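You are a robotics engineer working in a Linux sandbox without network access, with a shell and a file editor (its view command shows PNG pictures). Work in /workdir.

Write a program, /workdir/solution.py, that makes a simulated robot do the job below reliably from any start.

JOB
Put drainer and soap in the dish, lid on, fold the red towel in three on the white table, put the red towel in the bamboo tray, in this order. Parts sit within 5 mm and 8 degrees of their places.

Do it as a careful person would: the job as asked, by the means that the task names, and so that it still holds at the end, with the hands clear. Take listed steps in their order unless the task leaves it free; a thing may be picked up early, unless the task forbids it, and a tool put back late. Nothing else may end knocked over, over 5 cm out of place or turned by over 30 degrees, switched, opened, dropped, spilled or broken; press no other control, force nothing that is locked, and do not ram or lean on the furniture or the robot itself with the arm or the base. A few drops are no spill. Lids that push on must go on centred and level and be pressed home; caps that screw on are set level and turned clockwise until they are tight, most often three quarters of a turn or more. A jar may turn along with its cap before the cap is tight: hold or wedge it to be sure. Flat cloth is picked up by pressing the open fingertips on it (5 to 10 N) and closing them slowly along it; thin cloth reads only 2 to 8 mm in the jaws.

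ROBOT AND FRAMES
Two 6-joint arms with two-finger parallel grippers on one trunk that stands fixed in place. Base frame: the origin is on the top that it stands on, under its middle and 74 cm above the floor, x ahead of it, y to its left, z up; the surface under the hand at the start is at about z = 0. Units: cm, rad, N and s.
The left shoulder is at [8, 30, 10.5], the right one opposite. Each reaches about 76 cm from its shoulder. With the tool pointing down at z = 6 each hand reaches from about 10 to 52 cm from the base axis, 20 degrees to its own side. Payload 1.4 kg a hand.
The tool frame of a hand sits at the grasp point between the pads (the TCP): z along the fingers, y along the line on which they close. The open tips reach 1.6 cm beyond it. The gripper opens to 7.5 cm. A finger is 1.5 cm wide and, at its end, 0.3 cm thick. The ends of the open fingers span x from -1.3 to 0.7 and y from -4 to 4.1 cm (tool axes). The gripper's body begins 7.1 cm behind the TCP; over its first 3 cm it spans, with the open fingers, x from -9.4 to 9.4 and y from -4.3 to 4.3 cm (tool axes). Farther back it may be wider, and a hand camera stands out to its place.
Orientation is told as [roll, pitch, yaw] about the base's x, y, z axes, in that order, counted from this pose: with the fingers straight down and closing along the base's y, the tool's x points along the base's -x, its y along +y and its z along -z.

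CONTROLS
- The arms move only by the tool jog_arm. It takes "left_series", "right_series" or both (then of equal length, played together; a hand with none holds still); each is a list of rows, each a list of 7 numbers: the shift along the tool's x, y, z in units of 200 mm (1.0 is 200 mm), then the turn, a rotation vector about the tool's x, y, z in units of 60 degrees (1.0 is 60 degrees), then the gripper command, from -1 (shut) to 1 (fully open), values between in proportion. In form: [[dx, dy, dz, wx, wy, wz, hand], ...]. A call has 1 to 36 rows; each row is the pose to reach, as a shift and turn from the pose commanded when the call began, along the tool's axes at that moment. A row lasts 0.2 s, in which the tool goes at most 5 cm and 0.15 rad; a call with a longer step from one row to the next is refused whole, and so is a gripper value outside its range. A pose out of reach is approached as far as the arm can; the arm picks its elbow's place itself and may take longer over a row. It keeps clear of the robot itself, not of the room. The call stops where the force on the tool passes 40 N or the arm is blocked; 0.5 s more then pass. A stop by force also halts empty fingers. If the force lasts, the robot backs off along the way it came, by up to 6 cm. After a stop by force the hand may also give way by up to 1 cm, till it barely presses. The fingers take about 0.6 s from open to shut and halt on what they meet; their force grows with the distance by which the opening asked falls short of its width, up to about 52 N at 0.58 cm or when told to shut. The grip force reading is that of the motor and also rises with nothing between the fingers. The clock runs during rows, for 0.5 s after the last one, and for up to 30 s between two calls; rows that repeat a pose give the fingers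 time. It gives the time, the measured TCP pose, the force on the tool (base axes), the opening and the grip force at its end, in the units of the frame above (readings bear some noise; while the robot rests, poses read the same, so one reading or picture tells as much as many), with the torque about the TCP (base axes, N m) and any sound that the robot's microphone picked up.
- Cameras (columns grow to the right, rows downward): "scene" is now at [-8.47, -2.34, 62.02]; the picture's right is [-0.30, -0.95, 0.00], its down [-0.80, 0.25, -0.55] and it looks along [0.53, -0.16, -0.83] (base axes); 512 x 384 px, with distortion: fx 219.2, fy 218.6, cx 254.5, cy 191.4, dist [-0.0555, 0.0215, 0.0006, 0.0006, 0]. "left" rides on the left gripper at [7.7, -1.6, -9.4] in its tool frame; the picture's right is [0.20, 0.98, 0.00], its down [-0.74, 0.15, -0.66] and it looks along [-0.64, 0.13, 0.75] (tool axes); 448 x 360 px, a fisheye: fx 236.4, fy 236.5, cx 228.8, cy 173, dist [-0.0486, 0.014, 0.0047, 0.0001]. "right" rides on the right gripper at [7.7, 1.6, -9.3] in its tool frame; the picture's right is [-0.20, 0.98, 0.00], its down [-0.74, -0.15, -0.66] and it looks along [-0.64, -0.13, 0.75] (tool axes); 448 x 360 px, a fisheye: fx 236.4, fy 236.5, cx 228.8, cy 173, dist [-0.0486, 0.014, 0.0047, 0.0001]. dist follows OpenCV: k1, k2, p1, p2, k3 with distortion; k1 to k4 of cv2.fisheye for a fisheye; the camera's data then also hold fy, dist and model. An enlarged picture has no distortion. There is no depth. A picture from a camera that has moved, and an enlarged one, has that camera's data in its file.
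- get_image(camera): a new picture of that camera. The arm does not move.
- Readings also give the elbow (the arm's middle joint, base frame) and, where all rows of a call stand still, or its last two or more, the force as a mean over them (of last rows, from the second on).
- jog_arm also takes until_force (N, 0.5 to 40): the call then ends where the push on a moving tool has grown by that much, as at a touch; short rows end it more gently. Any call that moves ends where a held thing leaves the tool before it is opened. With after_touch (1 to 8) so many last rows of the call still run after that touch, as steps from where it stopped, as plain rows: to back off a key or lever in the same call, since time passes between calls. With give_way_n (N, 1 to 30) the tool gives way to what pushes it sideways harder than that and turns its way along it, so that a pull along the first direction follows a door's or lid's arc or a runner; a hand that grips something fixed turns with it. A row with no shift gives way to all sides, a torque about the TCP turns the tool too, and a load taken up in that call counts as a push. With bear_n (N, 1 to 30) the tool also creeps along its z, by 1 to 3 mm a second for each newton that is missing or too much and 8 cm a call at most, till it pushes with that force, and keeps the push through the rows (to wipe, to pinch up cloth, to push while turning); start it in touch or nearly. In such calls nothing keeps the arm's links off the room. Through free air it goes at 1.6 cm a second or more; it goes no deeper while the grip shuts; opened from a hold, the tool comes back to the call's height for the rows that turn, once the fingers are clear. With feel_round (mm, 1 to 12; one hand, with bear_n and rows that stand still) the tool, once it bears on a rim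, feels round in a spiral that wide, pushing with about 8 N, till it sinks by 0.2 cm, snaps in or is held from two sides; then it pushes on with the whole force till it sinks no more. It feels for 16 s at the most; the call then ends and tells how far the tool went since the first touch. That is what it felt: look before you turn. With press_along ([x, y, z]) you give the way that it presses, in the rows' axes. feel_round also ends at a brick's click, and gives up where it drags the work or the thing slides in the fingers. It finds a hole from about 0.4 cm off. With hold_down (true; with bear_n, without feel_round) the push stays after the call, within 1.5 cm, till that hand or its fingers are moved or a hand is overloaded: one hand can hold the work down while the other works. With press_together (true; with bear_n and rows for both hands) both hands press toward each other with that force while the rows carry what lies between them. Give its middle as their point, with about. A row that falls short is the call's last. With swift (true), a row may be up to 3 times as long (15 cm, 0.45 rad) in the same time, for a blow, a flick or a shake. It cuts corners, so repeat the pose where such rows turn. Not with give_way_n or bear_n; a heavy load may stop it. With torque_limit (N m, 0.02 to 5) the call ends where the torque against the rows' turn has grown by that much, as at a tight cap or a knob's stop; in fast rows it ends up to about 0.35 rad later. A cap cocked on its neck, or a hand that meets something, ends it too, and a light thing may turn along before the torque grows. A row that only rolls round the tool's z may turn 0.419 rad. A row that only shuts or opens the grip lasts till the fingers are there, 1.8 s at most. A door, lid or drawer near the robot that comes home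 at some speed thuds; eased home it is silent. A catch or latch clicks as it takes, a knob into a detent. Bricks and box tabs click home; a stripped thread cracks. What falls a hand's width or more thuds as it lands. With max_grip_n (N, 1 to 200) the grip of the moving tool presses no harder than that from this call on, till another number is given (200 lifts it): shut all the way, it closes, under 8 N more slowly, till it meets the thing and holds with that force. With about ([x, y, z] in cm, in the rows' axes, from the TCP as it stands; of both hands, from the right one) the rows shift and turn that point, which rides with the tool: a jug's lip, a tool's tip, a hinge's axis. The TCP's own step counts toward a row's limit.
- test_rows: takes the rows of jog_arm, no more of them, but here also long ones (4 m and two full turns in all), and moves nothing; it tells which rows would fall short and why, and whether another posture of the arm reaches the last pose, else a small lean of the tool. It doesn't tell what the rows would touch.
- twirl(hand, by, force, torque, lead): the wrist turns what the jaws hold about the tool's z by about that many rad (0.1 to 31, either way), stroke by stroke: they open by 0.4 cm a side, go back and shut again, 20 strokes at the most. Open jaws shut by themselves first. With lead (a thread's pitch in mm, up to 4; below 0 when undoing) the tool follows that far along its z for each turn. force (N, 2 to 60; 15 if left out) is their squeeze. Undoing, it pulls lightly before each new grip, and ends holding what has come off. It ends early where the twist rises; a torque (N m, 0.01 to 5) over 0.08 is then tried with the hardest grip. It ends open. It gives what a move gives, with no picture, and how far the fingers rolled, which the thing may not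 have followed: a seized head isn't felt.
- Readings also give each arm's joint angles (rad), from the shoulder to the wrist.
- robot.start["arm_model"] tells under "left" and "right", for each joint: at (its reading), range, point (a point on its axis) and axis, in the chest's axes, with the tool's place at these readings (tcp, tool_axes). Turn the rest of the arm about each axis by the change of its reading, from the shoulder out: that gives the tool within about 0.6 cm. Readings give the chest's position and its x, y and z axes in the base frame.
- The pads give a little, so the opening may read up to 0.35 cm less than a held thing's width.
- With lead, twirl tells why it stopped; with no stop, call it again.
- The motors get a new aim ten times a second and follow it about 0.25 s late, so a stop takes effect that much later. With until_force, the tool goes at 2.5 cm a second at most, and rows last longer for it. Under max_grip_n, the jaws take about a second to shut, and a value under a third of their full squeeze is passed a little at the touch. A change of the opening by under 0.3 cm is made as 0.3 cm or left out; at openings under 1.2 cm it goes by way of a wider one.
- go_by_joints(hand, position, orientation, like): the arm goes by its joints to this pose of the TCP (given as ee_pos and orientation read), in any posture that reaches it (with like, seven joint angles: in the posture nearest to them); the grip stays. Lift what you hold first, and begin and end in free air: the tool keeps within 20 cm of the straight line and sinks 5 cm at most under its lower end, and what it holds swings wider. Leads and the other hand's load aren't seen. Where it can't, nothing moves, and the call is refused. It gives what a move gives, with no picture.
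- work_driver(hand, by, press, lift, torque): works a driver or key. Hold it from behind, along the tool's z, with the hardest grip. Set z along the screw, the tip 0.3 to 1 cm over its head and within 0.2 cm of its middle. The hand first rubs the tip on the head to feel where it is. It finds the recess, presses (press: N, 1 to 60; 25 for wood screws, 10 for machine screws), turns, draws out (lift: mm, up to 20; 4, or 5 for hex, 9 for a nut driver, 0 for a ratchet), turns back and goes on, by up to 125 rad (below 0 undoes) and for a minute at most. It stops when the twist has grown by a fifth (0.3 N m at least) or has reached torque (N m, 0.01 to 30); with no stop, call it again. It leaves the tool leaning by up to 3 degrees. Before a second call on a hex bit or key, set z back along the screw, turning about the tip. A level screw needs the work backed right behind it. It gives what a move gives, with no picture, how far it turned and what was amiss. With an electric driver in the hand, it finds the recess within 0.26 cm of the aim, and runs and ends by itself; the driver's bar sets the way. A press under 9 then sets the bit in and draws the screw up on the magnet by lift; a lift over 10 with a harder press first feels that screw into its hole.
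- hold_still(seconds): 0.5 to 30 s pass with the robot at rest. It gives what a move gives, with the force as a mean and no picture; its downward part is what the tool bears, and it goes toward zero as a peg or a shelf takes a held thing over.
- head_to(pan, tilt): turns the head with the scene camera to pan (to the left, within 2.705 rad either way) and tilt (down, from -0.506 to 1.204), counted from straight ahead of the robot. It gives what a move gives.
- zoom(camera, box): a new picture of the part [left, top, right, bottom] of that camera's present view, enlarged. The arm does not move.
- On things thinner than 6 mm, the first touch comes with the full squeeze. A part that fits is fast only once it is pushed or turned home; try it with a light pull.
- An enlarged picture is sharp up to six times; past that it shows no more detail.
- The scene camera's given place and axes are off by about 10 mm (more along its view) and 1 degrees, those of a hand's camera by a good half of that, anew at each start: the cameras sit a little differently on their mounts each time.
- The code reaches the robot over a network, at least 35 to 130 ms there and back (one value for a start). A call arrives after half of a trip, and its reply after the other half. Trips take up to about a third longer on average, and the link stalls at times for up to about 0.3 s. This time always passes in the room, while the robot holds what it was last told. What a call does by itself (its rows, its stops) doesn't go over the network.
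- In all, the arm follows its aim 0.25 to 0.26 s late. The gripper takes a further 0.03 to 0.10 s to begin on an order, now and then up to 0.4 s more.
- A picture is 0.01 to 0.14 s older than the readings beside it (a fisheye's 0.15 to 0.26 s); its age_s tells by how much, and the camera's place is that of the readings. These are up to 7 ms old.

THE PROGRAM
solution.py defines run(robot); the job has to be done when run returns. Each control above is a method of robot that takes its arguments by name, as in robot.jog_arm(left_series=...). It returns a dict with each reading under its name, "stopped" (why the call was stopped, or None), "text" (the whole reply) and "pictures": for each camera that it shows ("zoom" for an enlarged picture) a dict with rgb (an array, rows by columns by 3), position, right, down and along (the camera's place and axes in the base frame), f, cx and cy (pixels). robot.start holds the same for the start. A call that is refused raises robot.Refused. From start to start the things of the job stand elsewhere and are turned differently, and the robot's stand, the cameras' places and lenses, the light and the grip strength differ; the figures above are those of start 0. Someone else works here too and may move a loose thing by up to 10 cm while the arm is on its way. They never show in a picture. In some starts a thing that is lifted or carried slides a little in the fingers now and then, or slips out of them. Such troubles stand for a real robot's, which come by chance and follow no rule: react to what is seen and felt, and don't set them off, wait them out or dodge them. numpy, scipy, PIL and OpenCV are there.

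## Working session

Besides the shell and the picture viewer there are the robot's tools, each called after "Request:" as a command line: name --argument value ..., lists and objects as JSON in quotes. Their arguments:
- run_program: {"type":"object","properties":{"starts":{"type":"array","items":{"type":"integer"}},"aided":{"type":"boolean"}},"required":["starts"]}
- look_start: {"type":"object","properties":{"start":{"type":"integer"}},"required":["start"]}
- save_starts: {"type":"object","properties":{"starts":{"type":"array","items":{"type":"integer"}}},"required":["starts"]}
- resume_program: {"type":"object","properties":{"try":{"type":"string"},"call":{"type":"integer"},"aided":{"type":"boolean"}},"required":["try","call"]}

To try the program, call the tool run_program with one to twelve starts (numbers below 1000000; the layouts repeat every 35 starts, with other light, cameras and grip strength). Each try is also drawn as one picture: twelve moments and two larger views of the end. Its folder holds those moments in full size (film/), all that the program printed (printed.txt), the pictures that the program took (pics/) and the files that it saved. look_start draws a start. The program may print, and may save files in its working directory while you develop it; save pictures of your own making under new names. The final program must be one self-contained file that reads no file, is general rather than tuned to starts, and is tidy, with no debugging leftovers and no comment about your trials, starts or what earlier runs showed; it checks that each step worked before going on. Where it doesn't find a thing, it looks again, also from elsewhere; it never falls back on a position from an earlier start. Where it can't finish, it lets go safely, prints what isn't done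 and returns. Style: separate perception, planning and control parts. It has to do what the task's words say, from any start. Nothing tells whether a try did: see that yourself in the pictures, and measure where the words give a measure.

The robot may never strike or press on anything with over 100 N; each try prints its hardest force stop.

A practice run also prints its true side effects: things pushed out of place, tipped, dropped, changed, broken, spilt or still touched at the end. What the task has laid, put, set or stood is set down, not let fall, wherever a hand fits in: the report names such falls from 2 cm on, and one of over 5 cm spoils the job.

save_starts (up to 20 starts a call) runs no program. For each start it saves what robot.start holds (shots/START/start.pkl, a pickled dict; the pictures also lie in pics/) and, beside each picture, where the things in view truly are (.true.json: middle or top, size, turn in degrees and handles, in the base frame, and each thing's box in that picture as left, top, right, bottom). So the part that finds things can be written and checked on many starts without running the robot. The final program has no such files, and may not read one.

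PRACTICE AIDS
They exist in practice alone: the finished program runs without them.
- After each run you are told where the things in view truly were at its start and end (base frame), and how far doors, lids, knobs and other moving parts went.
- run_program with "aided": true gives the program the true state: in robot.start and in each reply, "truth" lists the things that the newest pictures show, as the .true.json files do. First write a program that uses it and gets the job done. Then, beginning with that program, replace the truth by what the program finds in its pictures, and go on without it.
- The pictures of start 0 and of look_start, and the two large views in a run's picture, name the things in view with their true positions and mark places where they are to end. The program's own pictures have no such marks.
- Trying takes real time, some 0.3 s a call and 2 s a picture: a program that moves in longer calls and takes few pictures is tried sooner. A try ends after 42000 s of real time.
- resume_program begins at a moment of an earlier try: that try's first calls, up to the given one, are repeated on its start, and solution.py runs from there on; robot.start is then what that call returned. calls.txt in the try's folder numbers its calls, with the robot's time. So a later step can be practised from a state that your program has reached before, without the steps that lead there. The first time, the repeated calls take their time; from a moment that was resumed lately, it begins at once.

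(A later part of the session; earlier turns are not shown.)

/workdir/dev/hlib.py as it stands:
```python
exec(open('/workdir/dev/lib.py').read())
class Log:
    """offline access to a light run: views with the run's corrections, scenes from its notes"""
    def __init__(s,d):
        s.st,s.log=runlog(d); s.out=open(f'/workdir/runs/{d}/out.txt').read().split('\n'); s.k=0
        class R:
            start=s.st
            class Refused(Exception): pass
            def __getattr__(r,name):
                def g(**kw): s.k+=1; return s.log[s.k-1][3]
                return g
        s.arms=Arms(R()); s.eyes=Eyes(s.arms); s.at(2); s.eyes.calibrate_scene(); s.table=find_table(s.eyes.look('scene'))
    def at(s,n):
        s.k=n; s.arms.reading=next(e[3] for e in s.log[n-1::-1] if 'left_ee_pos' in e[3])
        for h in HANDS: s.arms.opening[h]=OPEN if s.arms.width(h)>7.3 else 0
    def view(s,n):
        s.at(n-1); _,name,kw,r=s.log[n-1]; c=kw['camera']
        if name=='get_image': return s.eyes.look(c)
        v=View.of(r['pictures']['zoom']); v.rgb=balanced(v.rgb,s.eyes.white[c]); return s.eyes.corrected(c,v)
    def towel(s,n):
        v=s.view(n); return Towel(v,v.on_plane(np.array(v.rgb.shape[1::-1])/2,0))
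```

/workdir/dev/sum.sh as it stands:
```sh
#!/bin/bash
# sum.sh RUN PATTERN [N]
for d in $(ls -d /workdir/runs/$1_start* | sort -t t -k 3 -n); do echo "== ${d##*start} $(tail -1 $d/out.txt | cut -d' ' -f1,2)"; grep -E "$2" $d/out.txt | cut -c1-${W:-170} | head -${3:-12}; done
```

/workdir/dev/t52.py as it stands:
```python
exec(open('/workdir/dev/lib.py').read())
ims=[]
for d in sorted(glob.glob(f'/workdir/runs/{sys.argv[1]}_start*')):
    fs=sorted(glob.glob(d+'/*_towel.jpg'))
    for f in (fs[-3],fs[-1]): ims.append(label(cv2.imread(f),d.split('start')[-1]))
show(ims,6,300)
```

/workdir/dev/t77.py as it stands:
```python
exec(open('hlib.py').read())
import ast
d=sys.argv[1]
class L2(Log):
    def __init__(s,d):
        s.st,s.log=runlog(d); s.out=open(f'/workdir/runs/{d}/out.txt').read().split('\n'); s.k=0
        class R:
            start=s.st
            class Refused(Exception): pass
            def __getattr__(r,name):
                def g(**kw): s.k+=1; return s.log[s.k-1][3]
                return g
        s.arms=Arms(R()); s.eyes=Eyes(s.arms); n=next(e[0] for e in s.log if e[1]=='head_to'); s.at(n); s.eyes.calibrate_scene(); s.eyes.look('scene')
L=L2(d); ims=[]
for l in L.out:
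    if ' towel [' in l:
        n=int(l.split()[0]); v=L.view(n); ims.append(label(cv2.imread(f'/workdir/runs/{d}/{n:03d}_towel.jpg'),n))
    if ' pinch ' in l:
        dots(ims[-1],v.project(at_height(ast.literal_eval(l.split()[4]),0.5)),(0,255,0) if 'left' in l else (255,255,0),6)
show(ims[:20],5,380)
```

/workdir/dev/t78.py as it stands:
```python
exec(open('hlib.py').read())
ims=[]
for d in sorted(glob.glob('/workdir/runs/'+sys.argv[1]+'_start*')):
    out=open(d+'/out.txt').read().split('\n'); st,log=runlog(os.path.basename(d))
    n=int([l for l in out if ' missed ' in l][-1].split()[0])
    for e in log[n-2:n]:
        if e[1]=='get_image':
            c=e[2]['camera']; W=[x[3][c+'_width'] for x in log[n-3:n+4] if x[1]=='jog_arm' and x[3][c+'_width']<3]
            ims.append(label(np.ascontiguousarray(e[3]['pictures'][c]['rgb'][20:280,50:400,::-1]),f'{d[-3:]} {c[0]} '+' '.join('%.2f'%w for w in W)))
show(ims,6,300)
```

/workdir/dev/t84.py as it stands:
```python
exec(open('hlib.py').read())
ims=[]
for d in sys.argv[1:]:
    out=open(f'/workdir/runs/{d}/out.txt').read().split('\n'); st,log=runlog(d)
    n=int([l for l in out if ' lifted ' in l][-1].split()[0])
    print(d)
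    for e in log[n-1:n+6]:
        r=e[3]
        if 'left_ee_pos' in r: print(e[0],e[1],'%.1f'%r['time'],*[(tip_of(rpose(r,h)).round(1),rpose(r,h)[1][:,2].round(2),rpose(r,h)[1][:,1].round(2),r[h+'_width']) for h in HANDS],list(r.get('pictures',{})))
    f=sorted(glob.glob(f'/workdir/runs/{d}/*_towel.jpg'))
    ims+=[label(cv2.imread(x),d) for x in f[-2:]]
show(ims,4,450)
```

Request:
run_program --starts '[580,581,582,583,584,585,586,587,588,589,590,591]'

```text
start 580: the program ran to its end; ended at 282 s after 211 calls; force stops 0; side effects: none; picture: runs/043_start580/film.png
truly, at the start (base frame, cm): teal soap dish middle [32.2, -30.3, 0.7], turned 65.0 degrees; slatted soap drainer middle [31.1, -15.0, 0.7], turned 143.0 degrees; purple soap bar middle [48.9, -24.0, 1.0], turned -141.0 degrees; teal china lid middle [14.5, -16.6, 3.2], turned 128.0 degrees; red towel middle [40.0, 8.0, 2.0], its own corners [[49.0, 19.9, 1.8], [35.3, 14.0, 0.3], [21.0, 0.7, 0.3], [49.7, -1.9, 0.5]], 33% lying open; white table top [25.4, 9.1, 0.0], turned 78.0 degrees; bamboo tray inside top [45.1, 45.5, 0.6], turned 69.0 degrees; bamboo tray middle [45.1, 45.5, 1.4], turned 69.0 degrees
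truly, at the end (base frame, cm): teal soap dish middle [32.3, -30.3, 0.7], turned 65.0 degrees; teal china lid middle [32.4, -30.2, 3.7], turned 65.0 degrees; red towel middle [44.7, 46.0, 1.5], its own corners [[61.2, 48.9, 1.8], [33.7, 58.5, 0.9], [28.7, 42.2, 0.9], [56.0, 34.3, 1.0]], 34% lying open; white table top [25.4, 9.1, 0.0], turned 78.0 degrees; bamboo tray inside top [45.3, 46.1, 0.6], turned 72.0 degrees
The job is done.

start 581: the program ran to its end; ended at 299 s after 227 calls; force stops 0; side effects: none; picture: runs/043_start581/film.png
truly, at the start (base frame, cm): teal soap dish middle [19.3, -46.3, 0.7], turned 12.0 degrees; slatted soap drainer middle [49.5, -34.2, 0.7], turned 48.0 degrees; purple soap bar middle [45.0, -21.5, 1.0], turned 3.0 degrees; teal china lid middle [25.6, -28.6, 3.2], turned 146.0 degrees; red towel middle [37.4, -4.5, 2.0], its own corners [[43.8, 8.5, 0.8], [31.1, -1.1, 0.3], [27.8, -8.1, 3.0], [49.1, -10.4, 0.3]], 27% lying open; white table top [26.8, -3.4, 0.0], turned 90.0 degrees; bamboo tray inside top [39.8, 30.3, 0.6], turned 105.0 degrees; bamboo tray middle [39.8, 30.3, 1.4], turned 105.0 degrees
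truly, at the end (base frame, cm): teal soap dish middle [19.5, -46.8, 0.7], turned 12.0 degrees; teal china lid middle [19.6, -46.8, 3.7], turned -168.0 degrees; red towel middle [39.9, 30.7, 1.4], its own corners [[27.8, 18.5, 0.9], [56.0, 25.9, 0.9], [51.2, 42.7, 0.9], [23.5, 34.3, 0.9]], 37% lying open; white table top [26.8, -3.4, 0.0], turned 90.0 degrees; bamboo tray inside top [39.7, 30.3, 0.6], turned -75.0 degrees
The job is done.

start 582: the program ran to its end; ended at 292 s after 228 calls; force stops 0; side effects: none; picture: runs/043_start582/film.png
truly, at the start (base frame, cm): teal soap dish middle [40.7, -32.2, 0.7], turned 68.0 degrees; slatted soap drainer middle [54.8, -23.7, 0.7], turned -55.0 degrees; purple soap bar middle [40.3, -18.0, 1.0], turned 157.0 degrees; teal china lid middle [19.0, -24.3, 3.2], turned 99.0 degrees; red towel middle [36.9, 2.7, 1.9], its own corners [[49.1, 10.4, 0.3], [33.4, 8.9, 0.4], [17.2, -0.2, 3.1], [43.8, -9.5, 0.3]], 32% lying open; white table top [31.4, 6.0, 0.0], turned 81.0 degrees; bamboo tray inside top [47.0, 38.8, 0.6], turned 67.0 degrees; bamboo tray middle [47.0, 38.8, 1.4], turned 67.0 degrees
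truly, at the end (base frame, cm): teal soap dish middle [40.0, -31.9, 0.7], turned 70.0 degrees; teal china lid middle [40.0, -32.0, 3.7], turned 70.0 degrees; red towel middle [48.4, 38.3, 1.8], its own corners [[64.3, 39.6, 0.9], [37.3, 50.0, 3.2], [32.1, 36.9, 0.9], [58.0, 27.6, 0.9]], 33% lying open; white table top [31.4, 6.0, 0.0], turned 81.0 degrees; bamboo tray inside top [48.2, 39.1, 0.6], turned 68.0 degrees
The job is done.

start 583: the program ran to its end; ended at 276 s after 222 calls; force stops 0; side effects: none; picture: runs/043_start583/film.png
truly, at the start (base frame, cm): teal soap dish middle [36.0, -46.4, 0.7], turned -13.0 degrees; slatted soap drainer middle [46.2, -26.5, 0.7], turned 51.0 degrees; purple soap bar middle [25.2, -23.8, 1.0], turned 13.0 degrees; teal china lid middle [18.4, -41.6, 3.2], turned 88.0 degrees; red towel middle [29.5, -4.9, 2.0], its own corners [[42.0, 2.5, 0.9], [26.1, 1.1, 0.3], [10.3, -6.3, 2.5], [37.0, -16.3, 0.3]], 29% lying open; white table top [23.5, -1.0, 0.0], turned 84.0 degrees; bamboo tray inside top [39.5, 37.2, 0.6], turned 102.0 degrees; bamboo tray middle [39.5, 37.2, 1.4], turned 102.0 degrees; succulent middle [-10.9, -58.7, 5.3], turned 84.0 degrees
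truly, at the end (base frame, cm): teal soap dish middle [36.0, -46.9, 0.7], turned -15.0 degrees; teal china lid middle [36.2, -47.0, 3.7], turned 166.0 degrees; red towel middle [39.3, 37.1, 1.8], its own corners [[27.1, 25.3, 0.9], [55.3, 32.6, 0.9], [51.7, 47.0, 0.9], [24.5, 38.0, 0.9]], 33% lying open; white table top [23.5, -1.0, 0.0], turned 84.0 degrees; bamboo tray inside top [39.7, 37.4, 0.6], turned 105.0 degrees; bamboo tray middle [39.7, 37.4, 1.4], turned 105.0 degrees
The job is done.

start 584: the program ran to its end; ended at 348 s after 302 calls; force stops 0; side effects: none; picture: runs/043_start584/film.png
truly, at the start (base frame, cm): teal soap dish middle [39.0, -50.8, 0.7], turned -43.0 degrees; slatted soap drainer middle [19.6, -24.3, 0.7], turned 81.0 degrees; purple soap bar middle [51.4, -26.9, 1.0], turned 135.0 degrees; teal china lid middle [12.3, -48.5, 3.2], turned 62.0 degrees; red towel middle [34.0, -12.0, 1.9], its own corners [[45.4, -3.4, 0.3], [30.3, -5.8, 0.3], [14.8, -16.6, 3.2], [42.4, -23.3, 0.3]], 32% lying open; white table top [26.1, -8.2, 0.0], turned 77.0 degrees; bamboo tray inside top [44.7, 19.2, 0.6], turned 67.0 degrees; bamboo tray middle [44.7, 19.2, 1.4], turned 67.0 degrees; lint roller middle [9.1, 53.0, 2.6], turned 81.0 degrees
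truly, at the end (base frame, cm): teal soap dish middle [39.0, -50.8, 0.7], turned -43.0 degrees; teal china lid middle [39.2, -50.8, 3.7], turned 137.0 degrees; red towel middle [43.2, 18.7, 1.6], its own corners [[59.9, 19.9, 2.6], [32.9, 31.3, 2.8], [26.7, 16.1, 0.9], [53.7, 5.6, 0.9]], 35% lying open; white table top [26.1, -8.2, 0.0], turned 77.0 degrees; bamboo tray inside top [44.2, 19.1, 0.6], turned 66.0 degrees
The job is done.

start 585: the program ran to its end; ended at 323 s after 253 calls; force stops 0; side effects: none; picture: runs/043_start585/film.png
truly, at the start (base frame, cm): teal soap dish middle [40.1, -33.0, 0.7], turned -32.0 degrees; slatted soap drainer middle [50.9, -3.3, 0.7], turned -68.0 degrees; purple soap bar middle [40.4, -15.5, 1.0], turned -3.0 degrees; teal china lid middle [23.5, -23.4, 3.2], turned -118.0 degrees; red towel middle [36.5, 8.3, 1.9], its own corners [[47.4, 16.9, 0.3], [32.1, 13.7, 0.3], [26.8, 10.2, 3.6], [44.5, -2.5, 0.3]], 28% lying open; white table top [26.9, 9.5, 0.0], turned 84.0 degrees; bamboo tray inside top [39.4, 36.4, 0.6], turned 84.0 degrees; bamboo tray middle [39.4, 36.4, 1.4], turned 84.0 degrees
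truly, at the end (base frame, cm): teal soap dish middle [40.5, -32.5, 0.7], turned -32.0 degrees; teal china lid middle [40.6, -32.7, 3.7], turned 148.0 degrees; red towel middle [40.3, 37.8, 1.5], its own corners [[55.1, 44.6, 3.0], [26.1, 46.9, 2.0], [26.5, 29.0, 0.9], [55.5, 28.6, 0.9]], 37% lying open; white table top [26.9, 9.5, 0.0], turned 84.0 degrees; bamboo tray inside top [40.4, 37.0, 0.6], turned 85.0 degrees
The job is done.

start 586: the program ran to its end; ended at 433 s after 297 calls; force stops 1, the hardest at 40 N; side effects: none; picture: runs/043_start586/film.png
truly, at the start (base frame, cm): teal soap dish middle [26.8, 7.2, 0.7], turned 145.0 degrees; slatted soap drainer middle [42.6, -14.2, 0.7], turned -50.0 degrees; purple soap bar middle [32.8, -5.0, 1.0], turned -18.0 degrees; teal china lid middle [21.4, -15.1, 3.2], turned 0.0 degrees; red towel middle [49.5, 18.4, 2.1], its own corners [[63.7, 17.4, 0.6], [49.8, 25.3, 0.3], [42.3, 27.7, 3.6], [48.5, 5.8, 0.3]], 25% lying open; white table top [41.7, 24.4, 0.0], turned 47.0 degrees; bamboo tray inside top [70.5, 52.0, 0.6], turned 40.0 degrees; bamboo tray middle [70.5, 52.0, 1.4], turned 40.0 degrees
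truly, at the end (base frame, cm): teal soap dish middle [26.8, 7.2, 0.7], turned 145.0 degrees; teal china lid middle [26.8, 7.0, 3.7], turned -35.0 degrees; red towel middle [71.4, 52.1, 1.8], its own corners [[57.2, 59.3, 1.0], [73.8, 36.6, 0.9], [85.1, 43.7, 2.9], [68.0, 67.1, 1.9]], 33% lying open; white table top [41.7, 24.4, 0.0], turned 47.0 degrees; bamboo tray inside top [70.2, 52.1, 0.6], turned 41.0 degrees
The job is done.

start 587: the program ran to its end; ended at 294 s after 238 calls; force stops 0; side effects: none; picture: runs/043_start587/film.png
truly, at the start (base frame, cm): teal soap dish middle [37.1, -43.3, 0.7], turned 68.0 degrees; slatted soap drainer middle [53.7, -29.5, 0.7], turned -57.0 degrees; purple soap bar middle [50.9, -17.5, 1.0], turned 160.0 degrees; teal china lid middle [25.6, -24.8, 3.2], turned -76.0 degrees; red towel middle [37.8, 2.7, 2.0], its own corners [[46.5, 9.6, 3.8], [36.9, 10.8, 0.3], [18.3, 3.7, 0.3], [38.0, -9.8, 0.3]], 29% lying open; white table top [27.3, 1.2, 0.0], turned 83.0 degrees; bamboo tray inside top [41.6, 25.1, 0.6], turned 67.0 degrees; bamboo tray middle [41.6, 25.1, 1.4], turned 67.0 degrees
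truly, at the end (base frame, cm): teal soap dish middle [37.3, -43.3, 0.7], turned 69.0 degrees; teal china lid middle [37.5, -43.3, 3.7], turned -111.0 degrees; red towel middle [42.4, 25.1, 1.5], its own corners [[59.4, 27.5, 1.2], [32.1, 38.3, 0.9], [25.8, 22.9, 0.9], [52.6, 18.0, 0.9]], 36% lying open; white table top [27.3, 1.2, 0.0], turned 83.0 degrees; bamboo tray inside top [41.6, 25.1, 0.6], turned 65.0 degrees; bamboo tray middle [41.6, 25.1, 1.4], turned 65.0 degrees
The job is done.

start 588: the program ran to its end; ended at 277 s after 222 calls; force stops 0; side effects: none; picture: runs/043_start588/film.png
truly, at the start (base frame, cm): teal soap dish middle [23.2, -22.3, 0.7], turned 86.0 degrees; slatted soap drainer middle [33.8, -9.9, 0.7], turned 153.0 degrees; purple soap bar middle [15.5, 3.0, 1.0], turned -143.0 degrees; teal china lid middle [12.3, -8.9, 3.2], turned 68.0 degrees; red towel middle [38.9, 11.1, 2.0], its own corners [[53.1, 12.9, 1.2], [38.3, 18.2, 0.3], [30.9, 18.2, 3.1], [39.3, -2.3, 0.3]], 27% lying open; white table top [26.3, 22.7, 0.0], turned 58.0 degrees; bamboo tray inside top [47.0, 55.8, 0.6], turned 71.0 degrees; bamboo tray middle [47.0, 55.8, 1.4], turned 71.0 degrees
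truly, at the end (base frame, cm): teal soap dish middle [23.2, -22.4, 0.7], turned 86.0 degrees; teal china lid middle [23.1, -22.4, 3.7], turned 86.0 degrees; red towel middle [48.8, 53.0, 1.5], its own corners [[65.2, 54.0, 3.0], [38.8, 66.1, 1.0], [33.5, 51.8, 0.9], [59.8, 40.1, 0.9]], 36% lying open; white table top [26.3, 22.7, 0.0], turned 58.0 degrees; bamboo tray inside top [47.1, 53.9, 0.6], turned 70.0 degrees
The job is done.

start 589: the program ran to its end; ended at 361 s after 276 calls; force stops 0; side effects: none; picture: runs/043_start589/film.png
truly, at the start (base frame, cm): teal soap dish middle [38.8, -20.3, 0.7], turned 63.0 degrees; slatted soap drainer middle [46.5, -34.6, 0.7], turned -176.0 degrees; purple soap bar middle [50.8, -11.5, 1.0], turned 75.0 degrees; teal china lid middle [29.4, -39.2, 3.2], turned -87.0 degrees; red towel middle [39.7, 3.2, 2.0], its own corners [[52.5, 9.5, 0.9], [36.9, 9.7, 0.3], [29.9, 6.4, 3.1], [44.7, -8.2, 0.3]], 27% lying open; white table top [27.1, 3.9, 0.0], turned 80.0 degrees; bamboo tray inside top [40.3, 41.5, 0.6], turned 90.0 degrees; bamboo tray middle [40.3, 41.5, 1.4], turned 90.0 degrees
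truly, at the end (base frame, cm): teal soap dish middle [38.8, -20.2, 0.7], turned 63.0 degrees; teal china lid middle [38.8, -20.1, 3.7], turned -117.0 degrees; red towel middle [40.1, 41.1, 1.6], its own corners [[55.0, 49.1, 2.7], [25.4, 49.0, 0.9], [27.1, 32.8, 1.4], [54.7, 34.5, 0.9]], 36% lying open; white table top [27.1, 3.9, 0.0], turned 80.0 degrees; bamboo tray inside top [39.8, 41.3, 0.6], turned 90.0 degrees
The job is done.

start 590: the program ran to its end; ended at 287 s after 220 calls; force stops 0; side effects: none; picture: runs/043_start590/film.png
truly, at the start (base frame, cm): teal soap dish middle [33.6, -38.5, 0.7], turned 44.0 degrees; slatted soap drainer middle [53.8, -10.3, 0.7], turned -162.0 degrees; purple soap bar middle [36.0, -23.5, 1.0], turned -100.0 degrees; teal china lid middle [17.7, -7.0, 3.2], turned -51.0 degrees; red towel middle [33.1, 7.8, 2.0], its own corners [[44.3, 17.0, 0.4], [28.8, 13.4, 0.3], [13.8, 2.6, 2.3], [41.9, -1.9, 0.3]], 29% lying open; white table top [27.6, 9.5, 0.0], turned 84.0 degrees; bamboo tray inside top [37.6, 50.0, 0.6], turned 82.0 degrees; bamboo tray middle [37.6, 50.0, 1.4], turned 82.0 degrees
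truly, at the end (base frame, cm): teal soap dish middle [34.0, -39.0, 0.7], turned 44.0 degrees; teal china lid middle [34.1, -38.9, 3.7], turned -136.0 degrees; red towel middle [36.2, 49.1, 1.5], its own corners [[53.0, 53.6, 1.5], [24.3, 60.3, 0.9], [20.0, 43.6, 0.9], [48.5, 40.2, 0.9]], 35% lying open; white table top [27.6, 9.5, 0.0], turned 84.0 degrees; bamboo tray inside top [37.3, 50.3, 0.6], turned 83.0 degrees
The job is done.

start 591: the program ran to its end; ended at 325 s after 253 calls; force stops 0; side effects: none; picture: runs/043_start591/film.png
truly, at the start (base frame, cm): teal soap dish middle [16.5, -13.5, 0.7], turned -15.0 degrees; slatted soap drainer middle [36.0, 2.1, 0.7], turned 9.0 degrees; purple soap bar middle [29.8, 14.1, 1.0], turned 44.0 degrees; teal china lid middle [8.8, 12.9, 3.2], turned -20.0 degrees; red towel middle [50.6, 12.9, 2.0], its own corners [[61.6, 3.2, 1.1], [55.4, 18.3, 0.3], [41.9, 31.0, 0.9], [42.4, 2.5, 0.3]], 30% lying open; white table top [45.2, 27.8, 0.0], turned 34.0 degrees; bamboo tray inside top [70.4, 37.1, 0.6], turned 54.0 degrees; bamboo tray middle [70.4, 37.1, 1.4], turned 54.0 degrees
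truly, at the end (base frame, cm): teal soap dish middle [16.5, -13.4, 0.7], turned -15.0 degrees; teal china lid middle [16.5, -13.5, 3.7], turned -15.0 degrees; red towel middle [70.0, 36.7, 1.5], its own corners [[86.8, 33.7, 1.8], [63.4, 51.4, 2.1], [54.3, 40.1, 0.9], [76.7, 22.1, 0.9]], 36% lying open; white table top [45.2, 27.8, 0.0], turned 34.0 degrees; bamboo tray inside top [70.0, 36.2, 0.6], turned 53.0 degrees
The job is done.
```

```bash
cd /workdir/dev; cp -r src src_043; python3 t52.py 043; W=220 bash sum.sh 043 'failed|!|missed \[[lr]|blocked|nudge '
```

```text
== 580 211 280s/1020
== 581 227 297s/1107
== 582 228 290s/998
16 14s/37 failed the drainer is not where it should be
== 583 222 275s/1054
44 32s/96 failed the soap is not where it should be
124 124s/439 ! jog_arm  [right hand out of reach, approached as far as the arm can: row 1 (row 1: the arm can't take that pose from this posture; short by 0.0 cm and 0.07 rad)]
== 584 302 347s/1171
33 27s/74 failed the drainer has slipped
87 71s/175 ! jog_arm stopped in row 8 (right hand): the held thing left the tool; the commanded pose is now the measured one 
87 71s/175 failed carrying the soap was cut short
105 82s/199 failed the soap is not where it should be
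== 585 253 321s/1148
65 58s/164 failed the soap is not where it should be
198 249s/836 failed the towel is not where it was seen
== 586 297 432s/1602
17 12s/38 failed the drainer is not where it should be
134 139s/473 failed the right arm finds no free way
141 150s/497 failed the right arm finds no free way
174 222s/824 ! jog_arm stopped in row 17 (right hand): the force on the tool passed its limit at 40 N (the readings are from after th 
174 222s/824 failed the towel has slipped or caught
== 587 238 293s/1048
16 12s/35 failed the drainer is not where it should be
== 588 222 276s/1054
== 589 276 359s/1301
47 44s/116 ! jog_arm stopped in row 2 (right hand): the held thing left the tool; the commanded pose is now the measured one 
48 44s/118 failed the soap has slipped
== 590 220 285s/1166
== 591 253 323s/1144
75 68s/184 ! jog_arm stopped in row 2 (right hand): the held thing left the tool; the commanded pose is now the measured one 
76 68s/185 failed the lid has slipped
98 89s/236 failed the lid has slipped
```

View /workdir/dev/t.png

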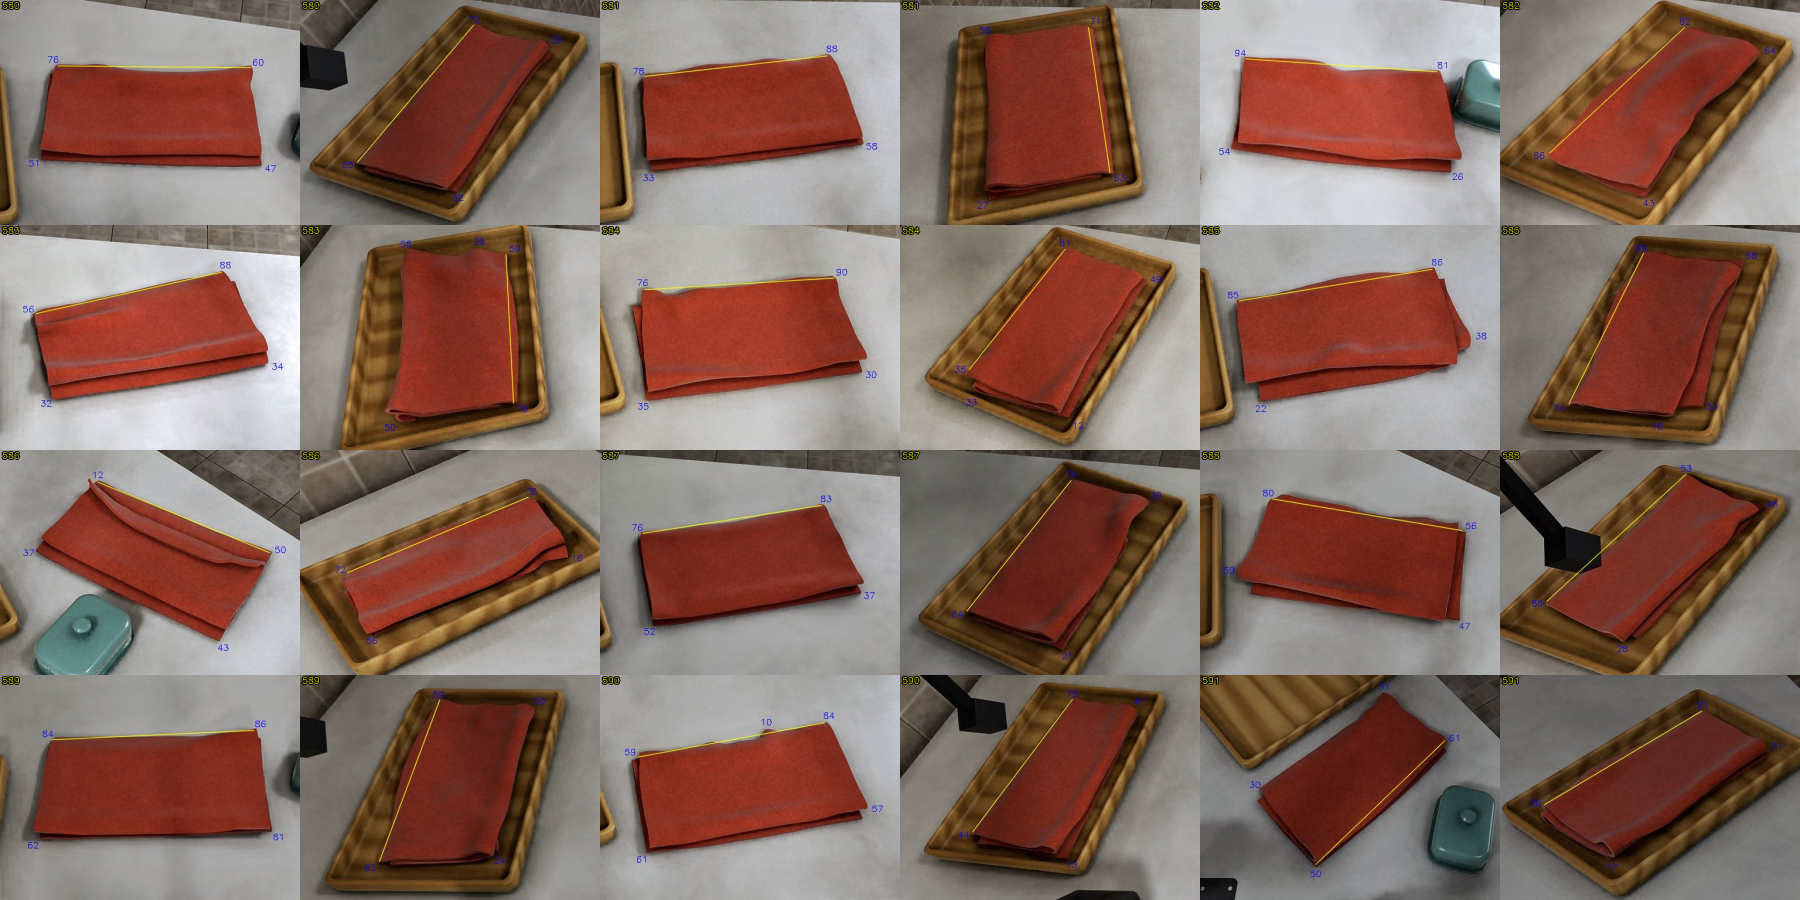

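```bash
cd /workdir/dev; python3 t78.py 043; cp t.png t2.png; python3 t84.py 043_start587 043_start590 043_start582 041_start573| sed 's/array//g' | grep -v '7.5) \[\]' ; python3 t77.py 043_start586; sed -n '/PARTS/,$p' ../runs/043_start586/out.txt | grep -v found | cut -c1-190 | head -90
```

```text
043_start587
205 jog_arm 253.5 (([32.1,  2.6,  3.2]), ([ 0.22, -0.05, -0.97]), ([0.96, 0.19, 0.2 ]), 0.91) (([ 36.9, -19. ,   3.3]), ([ 0.12,  0.33, -0.94]), ([-0.96, -0.2 , -0.2 ]), 1.02) []
206 jog_arm 259.2 (([35.5, 45.6, 19.9]), ([ 0.25, -0.02, -0.97]), ([0.93, 0.29, 0.23]), 0.9) (([42.4, 24.8, 19.6]), ([ 0.68,  0.56, -0.46]), ([-0.46, -0.16, -0.87]), 0.83) []
207 jog_arm 262.5 (([25.9, 42.1,  4.2]), ([ 0.16, -0.05, -0.99]), ([0.94, 0.31, 0.14]), 0.9) (([33.3, 21.4,  4.5]), ([ 0.24,  0.4 , -0.88]), ([-0.87, -0.31, -0.38]), 0.77) []
208 jog_arm 264.9 (([21.8, 41.5, 11. ]), ([ 0.15, -0.05, -0.99]), ([0.94, 0.33, 0.13]), 5.98) (([29.4, 17.7,  9.6]), ([ 0.21,  0.36, -0.91]), ([-0.89, -0.31, -0.33]), 5.98) []
209 jog_arm 268.5 (([21.8, 41.5, 11. ]), ([ 0.15, -0.04, -0.99]), ([0.94, 0.33, 0.13]), 5.98) (([ 30.1, -29.7,  43.2]), ([ 0.97,  0.02, -0.24]), ([-0.02,  1.  , -0.  ]), 7.49) []
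210 jog_arm 271.7 (([30.2, 29.8, 42.5]), ([ 0.97, -0.  , -0.25]), ([0.  , 1.  , 0.01]), 7.49) (([ 29.9, -29.7,  43.3]), ([ 0.97,  0.02, -0.23]), ([-0.02,  1.  , -0.  ]), 7.49) []
043_start590
187 jog_arm 245.5 (([28.1,  2.7,  3.3]), ([ 0.22, -0.05, -0.98]), ([0.96, 0.19, 0.2 ]), 0.98) (([ 30. , -20.4,   3.5]), ([ 0.15,  0.25, -0.96]), ([-0.96, -0.19, -0.2 ]), 1.16) []
188 jog_arm 251.5 (([32.8, 44.7, 19.7]), ([ 0.24, -0.01, -0.97]), ([0.91, 0.36, 0.22]), 0.97) (([41.2, 24.2, 19.5]), ([ 0.69,  0.54, -0.48]), ([-0.46, -0.2 , -0.87]), 1.08) []
189 jog_arm 254.5 (([23.5, 40.8,  4.1]), ([ 0.17, -0.05, -0.98]), ([0.92, 0.38, 0.14]), 0.97) (([32.9, 20.2,  4.6]), ([ 0.26,  0.34, -0.9 ]), ([-0.85, -0.36, -0.38]), 1.04) []
190 jog_arm 256.9 (([19.6, 39.9, 11.2]), ([ 0.16, -0.04, -0.99]), ([0.91, 0.39, 0.13]), 6.01) (([28.8, 16.6,  9.7]), ([ 0.23,  0.29, -0.93]), ([-0.87, -0.37, -0.33]), 5.98) []
191 jog_arm 260.4 (([19.6, 40. , 11.2]), ([ 0.16, -0.04, -0.99]), ([0.91, 0.39, 0.13]), 6.01) (([ 30. , -30.2,  43. ]), ([ 0.97, -0.01, -0.24]), ([ 0.01,  1.  , -0.01]), 7.48) []
192 jog_arm 263.6 (([30.1, 29.9, 42.4]), ([ 0.97, -0.01, -0.24]), ([0.01, 1.  , 0.01]), 7.5) (([ 30. , -30.2,  43. ]), ([ 0.97, -0.01, -0.24]), ([ 0.01,  1.  , -0.01]), 7.48) []
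043_start582
196 jog_arm 251.5 (([34.5,  1.4,  3. ]), ([ 0.19, -0.11, -0.98]), ([ 0.97, -0.1 ,  0.2 ]), 0.81) (([ 30.9, -20.6,   3.6]), ([ 0.21,  0.19, -0.96]), ([-0.98,  0.09, -0.2 ]), 0.9) []
197 jog_arm 257.2 (([33.9, 44.4, 19.9]), ([ 0.25,  0.  , -0.97]), ([0.91, 0.35, 0.23]), 0.81) (([41.8, 23.7, 19.2]), ([ 0.7 ,  0.51, -0.49]), ([-0.46, -0.2 , -0.87]), 0.87) []
198 jog_arm 260.5 (([24.4, 40.7,  4.1]), ([ 0.16, -0.04, -0.99]), ([0.92, 0.37, 0.14]), 0.81) (([32.9, 19.9,  4.5]), ([ 0.26,  0.32, -0.91]), ([-0.86, -0.35, -0.37]), 0.81) []
199 jog_arm 263.0 (([20.5, 39.6, 10.8]), ([ 0.15, -0.03, -0.99]), ([0.91, 0.39, 0.13]), 6.02) (([28.9, 16.9, 10. ]), ([ 0.22,  0.29, -0.93]), ([-0.87, -0.36, -0.32]), 6.05) []
041_start573
187 jog_arm 242.3 (([28.4, 16.3,  3.3]), ([ 0.13, -0.11, -0.98]), ([-0.78,  0.6 , -0.18]), 1.07) (([16.7, -3.3,  3.6]), ([ 0.39,  0.19, -0.9 ]), ([-0.77,  0.6 , -0.2 ]), 0.9) []
188 jog_arm 248.2 (([30. , 53.5, 19.5]), ([ 0.33,  0.05, -0.94]), ([-0.93, -0.13, -0.34]), 1.04) (([34.2, 31.3, 20. ]), ([ 0.77,  0.57, -0.27]), ([-0.39,  0.08, -0.92]), 0.75) []
189 jog_arm 251.4 (([20.3, 52. ,  4. ]), ([ 0.13,  0.02, -0.99]), ([-0.98, -0.16, -0.13]), 1.01) (([24.4, 29.5,  4.5]), ([ 0.13,  0.67, -0.73]), ([-0.96, -0.09, -0.25]), 0.75) []
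190 jog_arm 253.8 (([16.5, 51.3, 10.9]), ([ 0.12,  0.02, -0.99]), ([-0.98, -0.17, -0.13]), 5.97) (([20.7, 25.8,  9.6]), ([ 0.1 ,  0.66, -0.74]), ([-0.97, -0.09, -0.21]), 6.03) []
191 jog_arm 257.9 (([16.5, 51.3, 10.9]), ([ 0.12,  0.02, -0.99]), ([-0.98, -0.17, -0.13]), 5.97) (([ 30.1, -30.4,  43.7]), ([ 0.98, -0.01, -0.21]), ([ 0.01,  1.  , -0.01]), 7.51) []
192 jog_arm 261.5 (([30.3, 29.6, 42.4]), ([ 0.97, -0.  , -0.25]), ([ 0.  ,  1.  , -0.01]), 7.48) (([ 30.1, -30.3,  43.7]), ([ 0.98, -0.01, -0.21]), ([ 0.,  1., -0.]), 7.51) []
109 86s/247 PARTS [None,None,None]
114 86s/251 towel [[50.22,21.36],2.10,25.05,21.91] 360.81 0 False
114 86s/252 spread site [50.0,22.0,-0.35] 2.83
114 86s/253 spread site [50.0,22.0,-0.35] 2.83
114 86s/255 pinch left [39.55,26.84] 0.09 0.04
115 94s/269 pinch right [48.43,8.4] 0.51 2.05
118 99s/281 flat left [-0.83,0.67]
118 99s/281 aimed left [-0.75,0.04] 0.96
119 99s/282 flat right [-0.03,-0.23]
119 99s/282 aimed right [-0.04,-0.21] 0.95
120 103s/305 pressed {left:[[0.05,0.1,-0.08],[1.80,1.70,11.70]],right:[[-0.06,-0.04,0.49],[-1.70,-0.50,12.50]]}
121 104s/321 missed []
122 106s/335 lifted {left:0.44,right:0.26}
133 131s/459 towel [[37.76,31.5],1.38,33.73,32.11] 842.75 0 False
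133 131s/460 spread site [50.0,22.0,-0.35] 2.75
133 131s/461 spread site [50.0,22.0,-0.35] 2.75
133 131s/461 spread site [50.0,22.0,-0.35] 2.75
133 131s/464 pinch left [49.36,18.56] 0.51 0.87
134 139s/472 pinch right [31.26,20.79] 0.70 1.96
134 139s/473 failed the right arm finds no free way
140 142s/481 towel [[37.8,31.45],1.38,33.74,32.13] 842.66 0 False
140 142s/481 spread site [50.0,22.0,-0.35] 2.75
140 142s/482 spread site [50.0,22.0,-0.35] 2.75
140 142s/483 spread site [50.0,22.0,-0.35] 2.75
140 142s/486 pinch left [49.23,18.46] 0.51 0.87
141 150s/497 pinch right [30.92,20.7] 0.70 1.96
141 150s/497 failed the right arm finds no free way
147 154s/507 towel [[37.83,31.44],1.38,33.73,32.08] 842.66 0 False
147 154s/508 spread site [50.0,22.0,-0.35] 2.75
147 154s/509 spread site [50.0,22.0,-0.35] 2.75
147 154s/514 spread site [50.0,22.0,-0.35] 2.75
147 154s/516 pinch left [49.24,18.46] 0.13 0.10
150 164s/531 flat left [0.17,-0.23]
150 164s/531 aimed left [0.06,-0.23] 0.96
151 167s/537 pressed {left:[[-0.06,-0.23,0.17],[5.00,-1.40,10.60]]}
152 168s/544 missed []
153 170s/552 lifted {left:0.37}
163 189s/658 towel [[36.06,24.87],2.68,40.03,17.61] 513.06 0 False
163 189s/659 spread site [50.0,22.0,-0.35] 2.75
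163 189s/659 spread site [50.0,22.0,-0.35] 2.75
163 189s/662 pinch left [51.7,24.33] 0.22 0.36
164 198s/672 pinch right [50.45,12.99] 0.70 2.23
167 202s/681 flat left [0.17,-0.43]
167 202s/681 aimed left [0.17,-0.43] 0.91
168 202s/682 flat right [-0.43,0.27]
168 202s/682 aimed right [-0.75,-0.07] 0.80
169 206s/697 pressed {left:[[-0.03,0.21,-0.07],[0.00,1.10,11.70]],right:[[0.11,0.04,0.52],[-3.00,-1.80,9.30]]}
170 208s/712 missed []
171 209s/727 lifted {left:0.33,right:0.41}
174 222s/824 ! jog_arm stopped in row 17 (right hand): the force on the tool passed its limit at 40 N (the readings are from after th 
174 222s/824 failed the towel has slipped or caught
174 222s/825 spread site [50.0,22.0,-0.35] 2.75
179 242s/941 LAG right [-0.79,2.33,-0.65]
185 246s/951 towel [[37.06,26.23],2.84,32.20,29.57] 794.81 0 False
185 246s/951 spread site [50.0,22.0,-0.35] 2.75
185 246s/952 spread site [50.0,22.0,-0.35] 2.75
185 246s/955 pinch left [54.3,33.2] 0.22 0.24
186 255s/967 pinch right [47.5,13.9] 0.70 3.49
189 259s/975 flat left [0.77,-0.43]
189 259s/975 aimed left [0.77,-0.43] 0.94
190 259s/976 flat right [-2.73,-1.43]
190 259s/976 aimed right [-2.81,-1.66] 0.60
191 263s/990 pressed {left:[[0.02,-0.08,0.09],[3.50,0.10,12.30]],right:[[-0.26,-0.2,0.51],[-8.20,-6.00,11.50]]}
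192 264s/1000 missed []
193 266s/1013 lifted {left:0.41,right:0.41}
204 292s/1120 towel [[36.11,26.33],1.26,33.50,29.42] 855.97 1 False
204 292s/1120 spread site [50.0,18.0,-0.52] 2.74
204 292s/1124 fold site [36.0,2.0,-0.52] 4.90
204 292s/1127 pinch left [51.28,33.22] 0.09 0.05
205 304s/1139 pinch right [43.86,7.96] 0.51 0.75
208 308s/1145 flat left [0.7,-0.6]
208 308s/1145 aimed left [0.7,-0.6] 0.97
209 308s/1146 flat right [0.8,0.1]
209 308s/1146 aimed right [0.8,0.1] 0.96
210 312s/1155 pressed {left:[[0.54,-0.1,0.0],[-3.10,0.60,8.80]],right:[[0.56,0.22,0.5],[2.20,2.20,12.90]]}
211 313s/1161 missed []
212 314s/1172 lifted {left:0.26,right:0.26}
216 325s/1235 lower edge [36.0,2.0,-0.52] [35.4,2.4,-0.51] 29.70 0.94 0.95
216 325s/1235 touch down 4.83 4.83
219 329s/1255 lower edge [35.4,2.4,-0.51] [35.3,2.4,-0.49] 29.81 0.94 0.95
229 346s/1321 towel [[43.22,-1.22],1.05,30.91,17.45] 510.91 0 True
229 346s/1323 stow -11.50 4.95 [31.39,36.93,3.62] [0.20,0.28]
229 346s/1323 slide left [18.05,8.68,3.0] 0.50 [70.39,51.93,3.83] [31.39,36.93,3.62]
231 352s/1329 rim at 0.00
234 355s/1336 rim 0.78 [18.27,9.02,2.57]
238 364s/1358 slid [-0.21,-0.07,-0.45] [-0.0,0.01,-0.01] 0.78 [-0.30,-0.60,-1.20]
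249 371s/1373 towel [[43.21,-1.24],1.05,30.87,17.44] 510.50 0 True
249 371s/1375 stow -11.50 1.79 [31.23,37.76,3.67] [0.20,0.28]
249 371s/1375 pinch left [43.44,11.86] 0.20 0.00
250 377s/1382 pinch right [32.08,-8.14] 0.28 0.53
```

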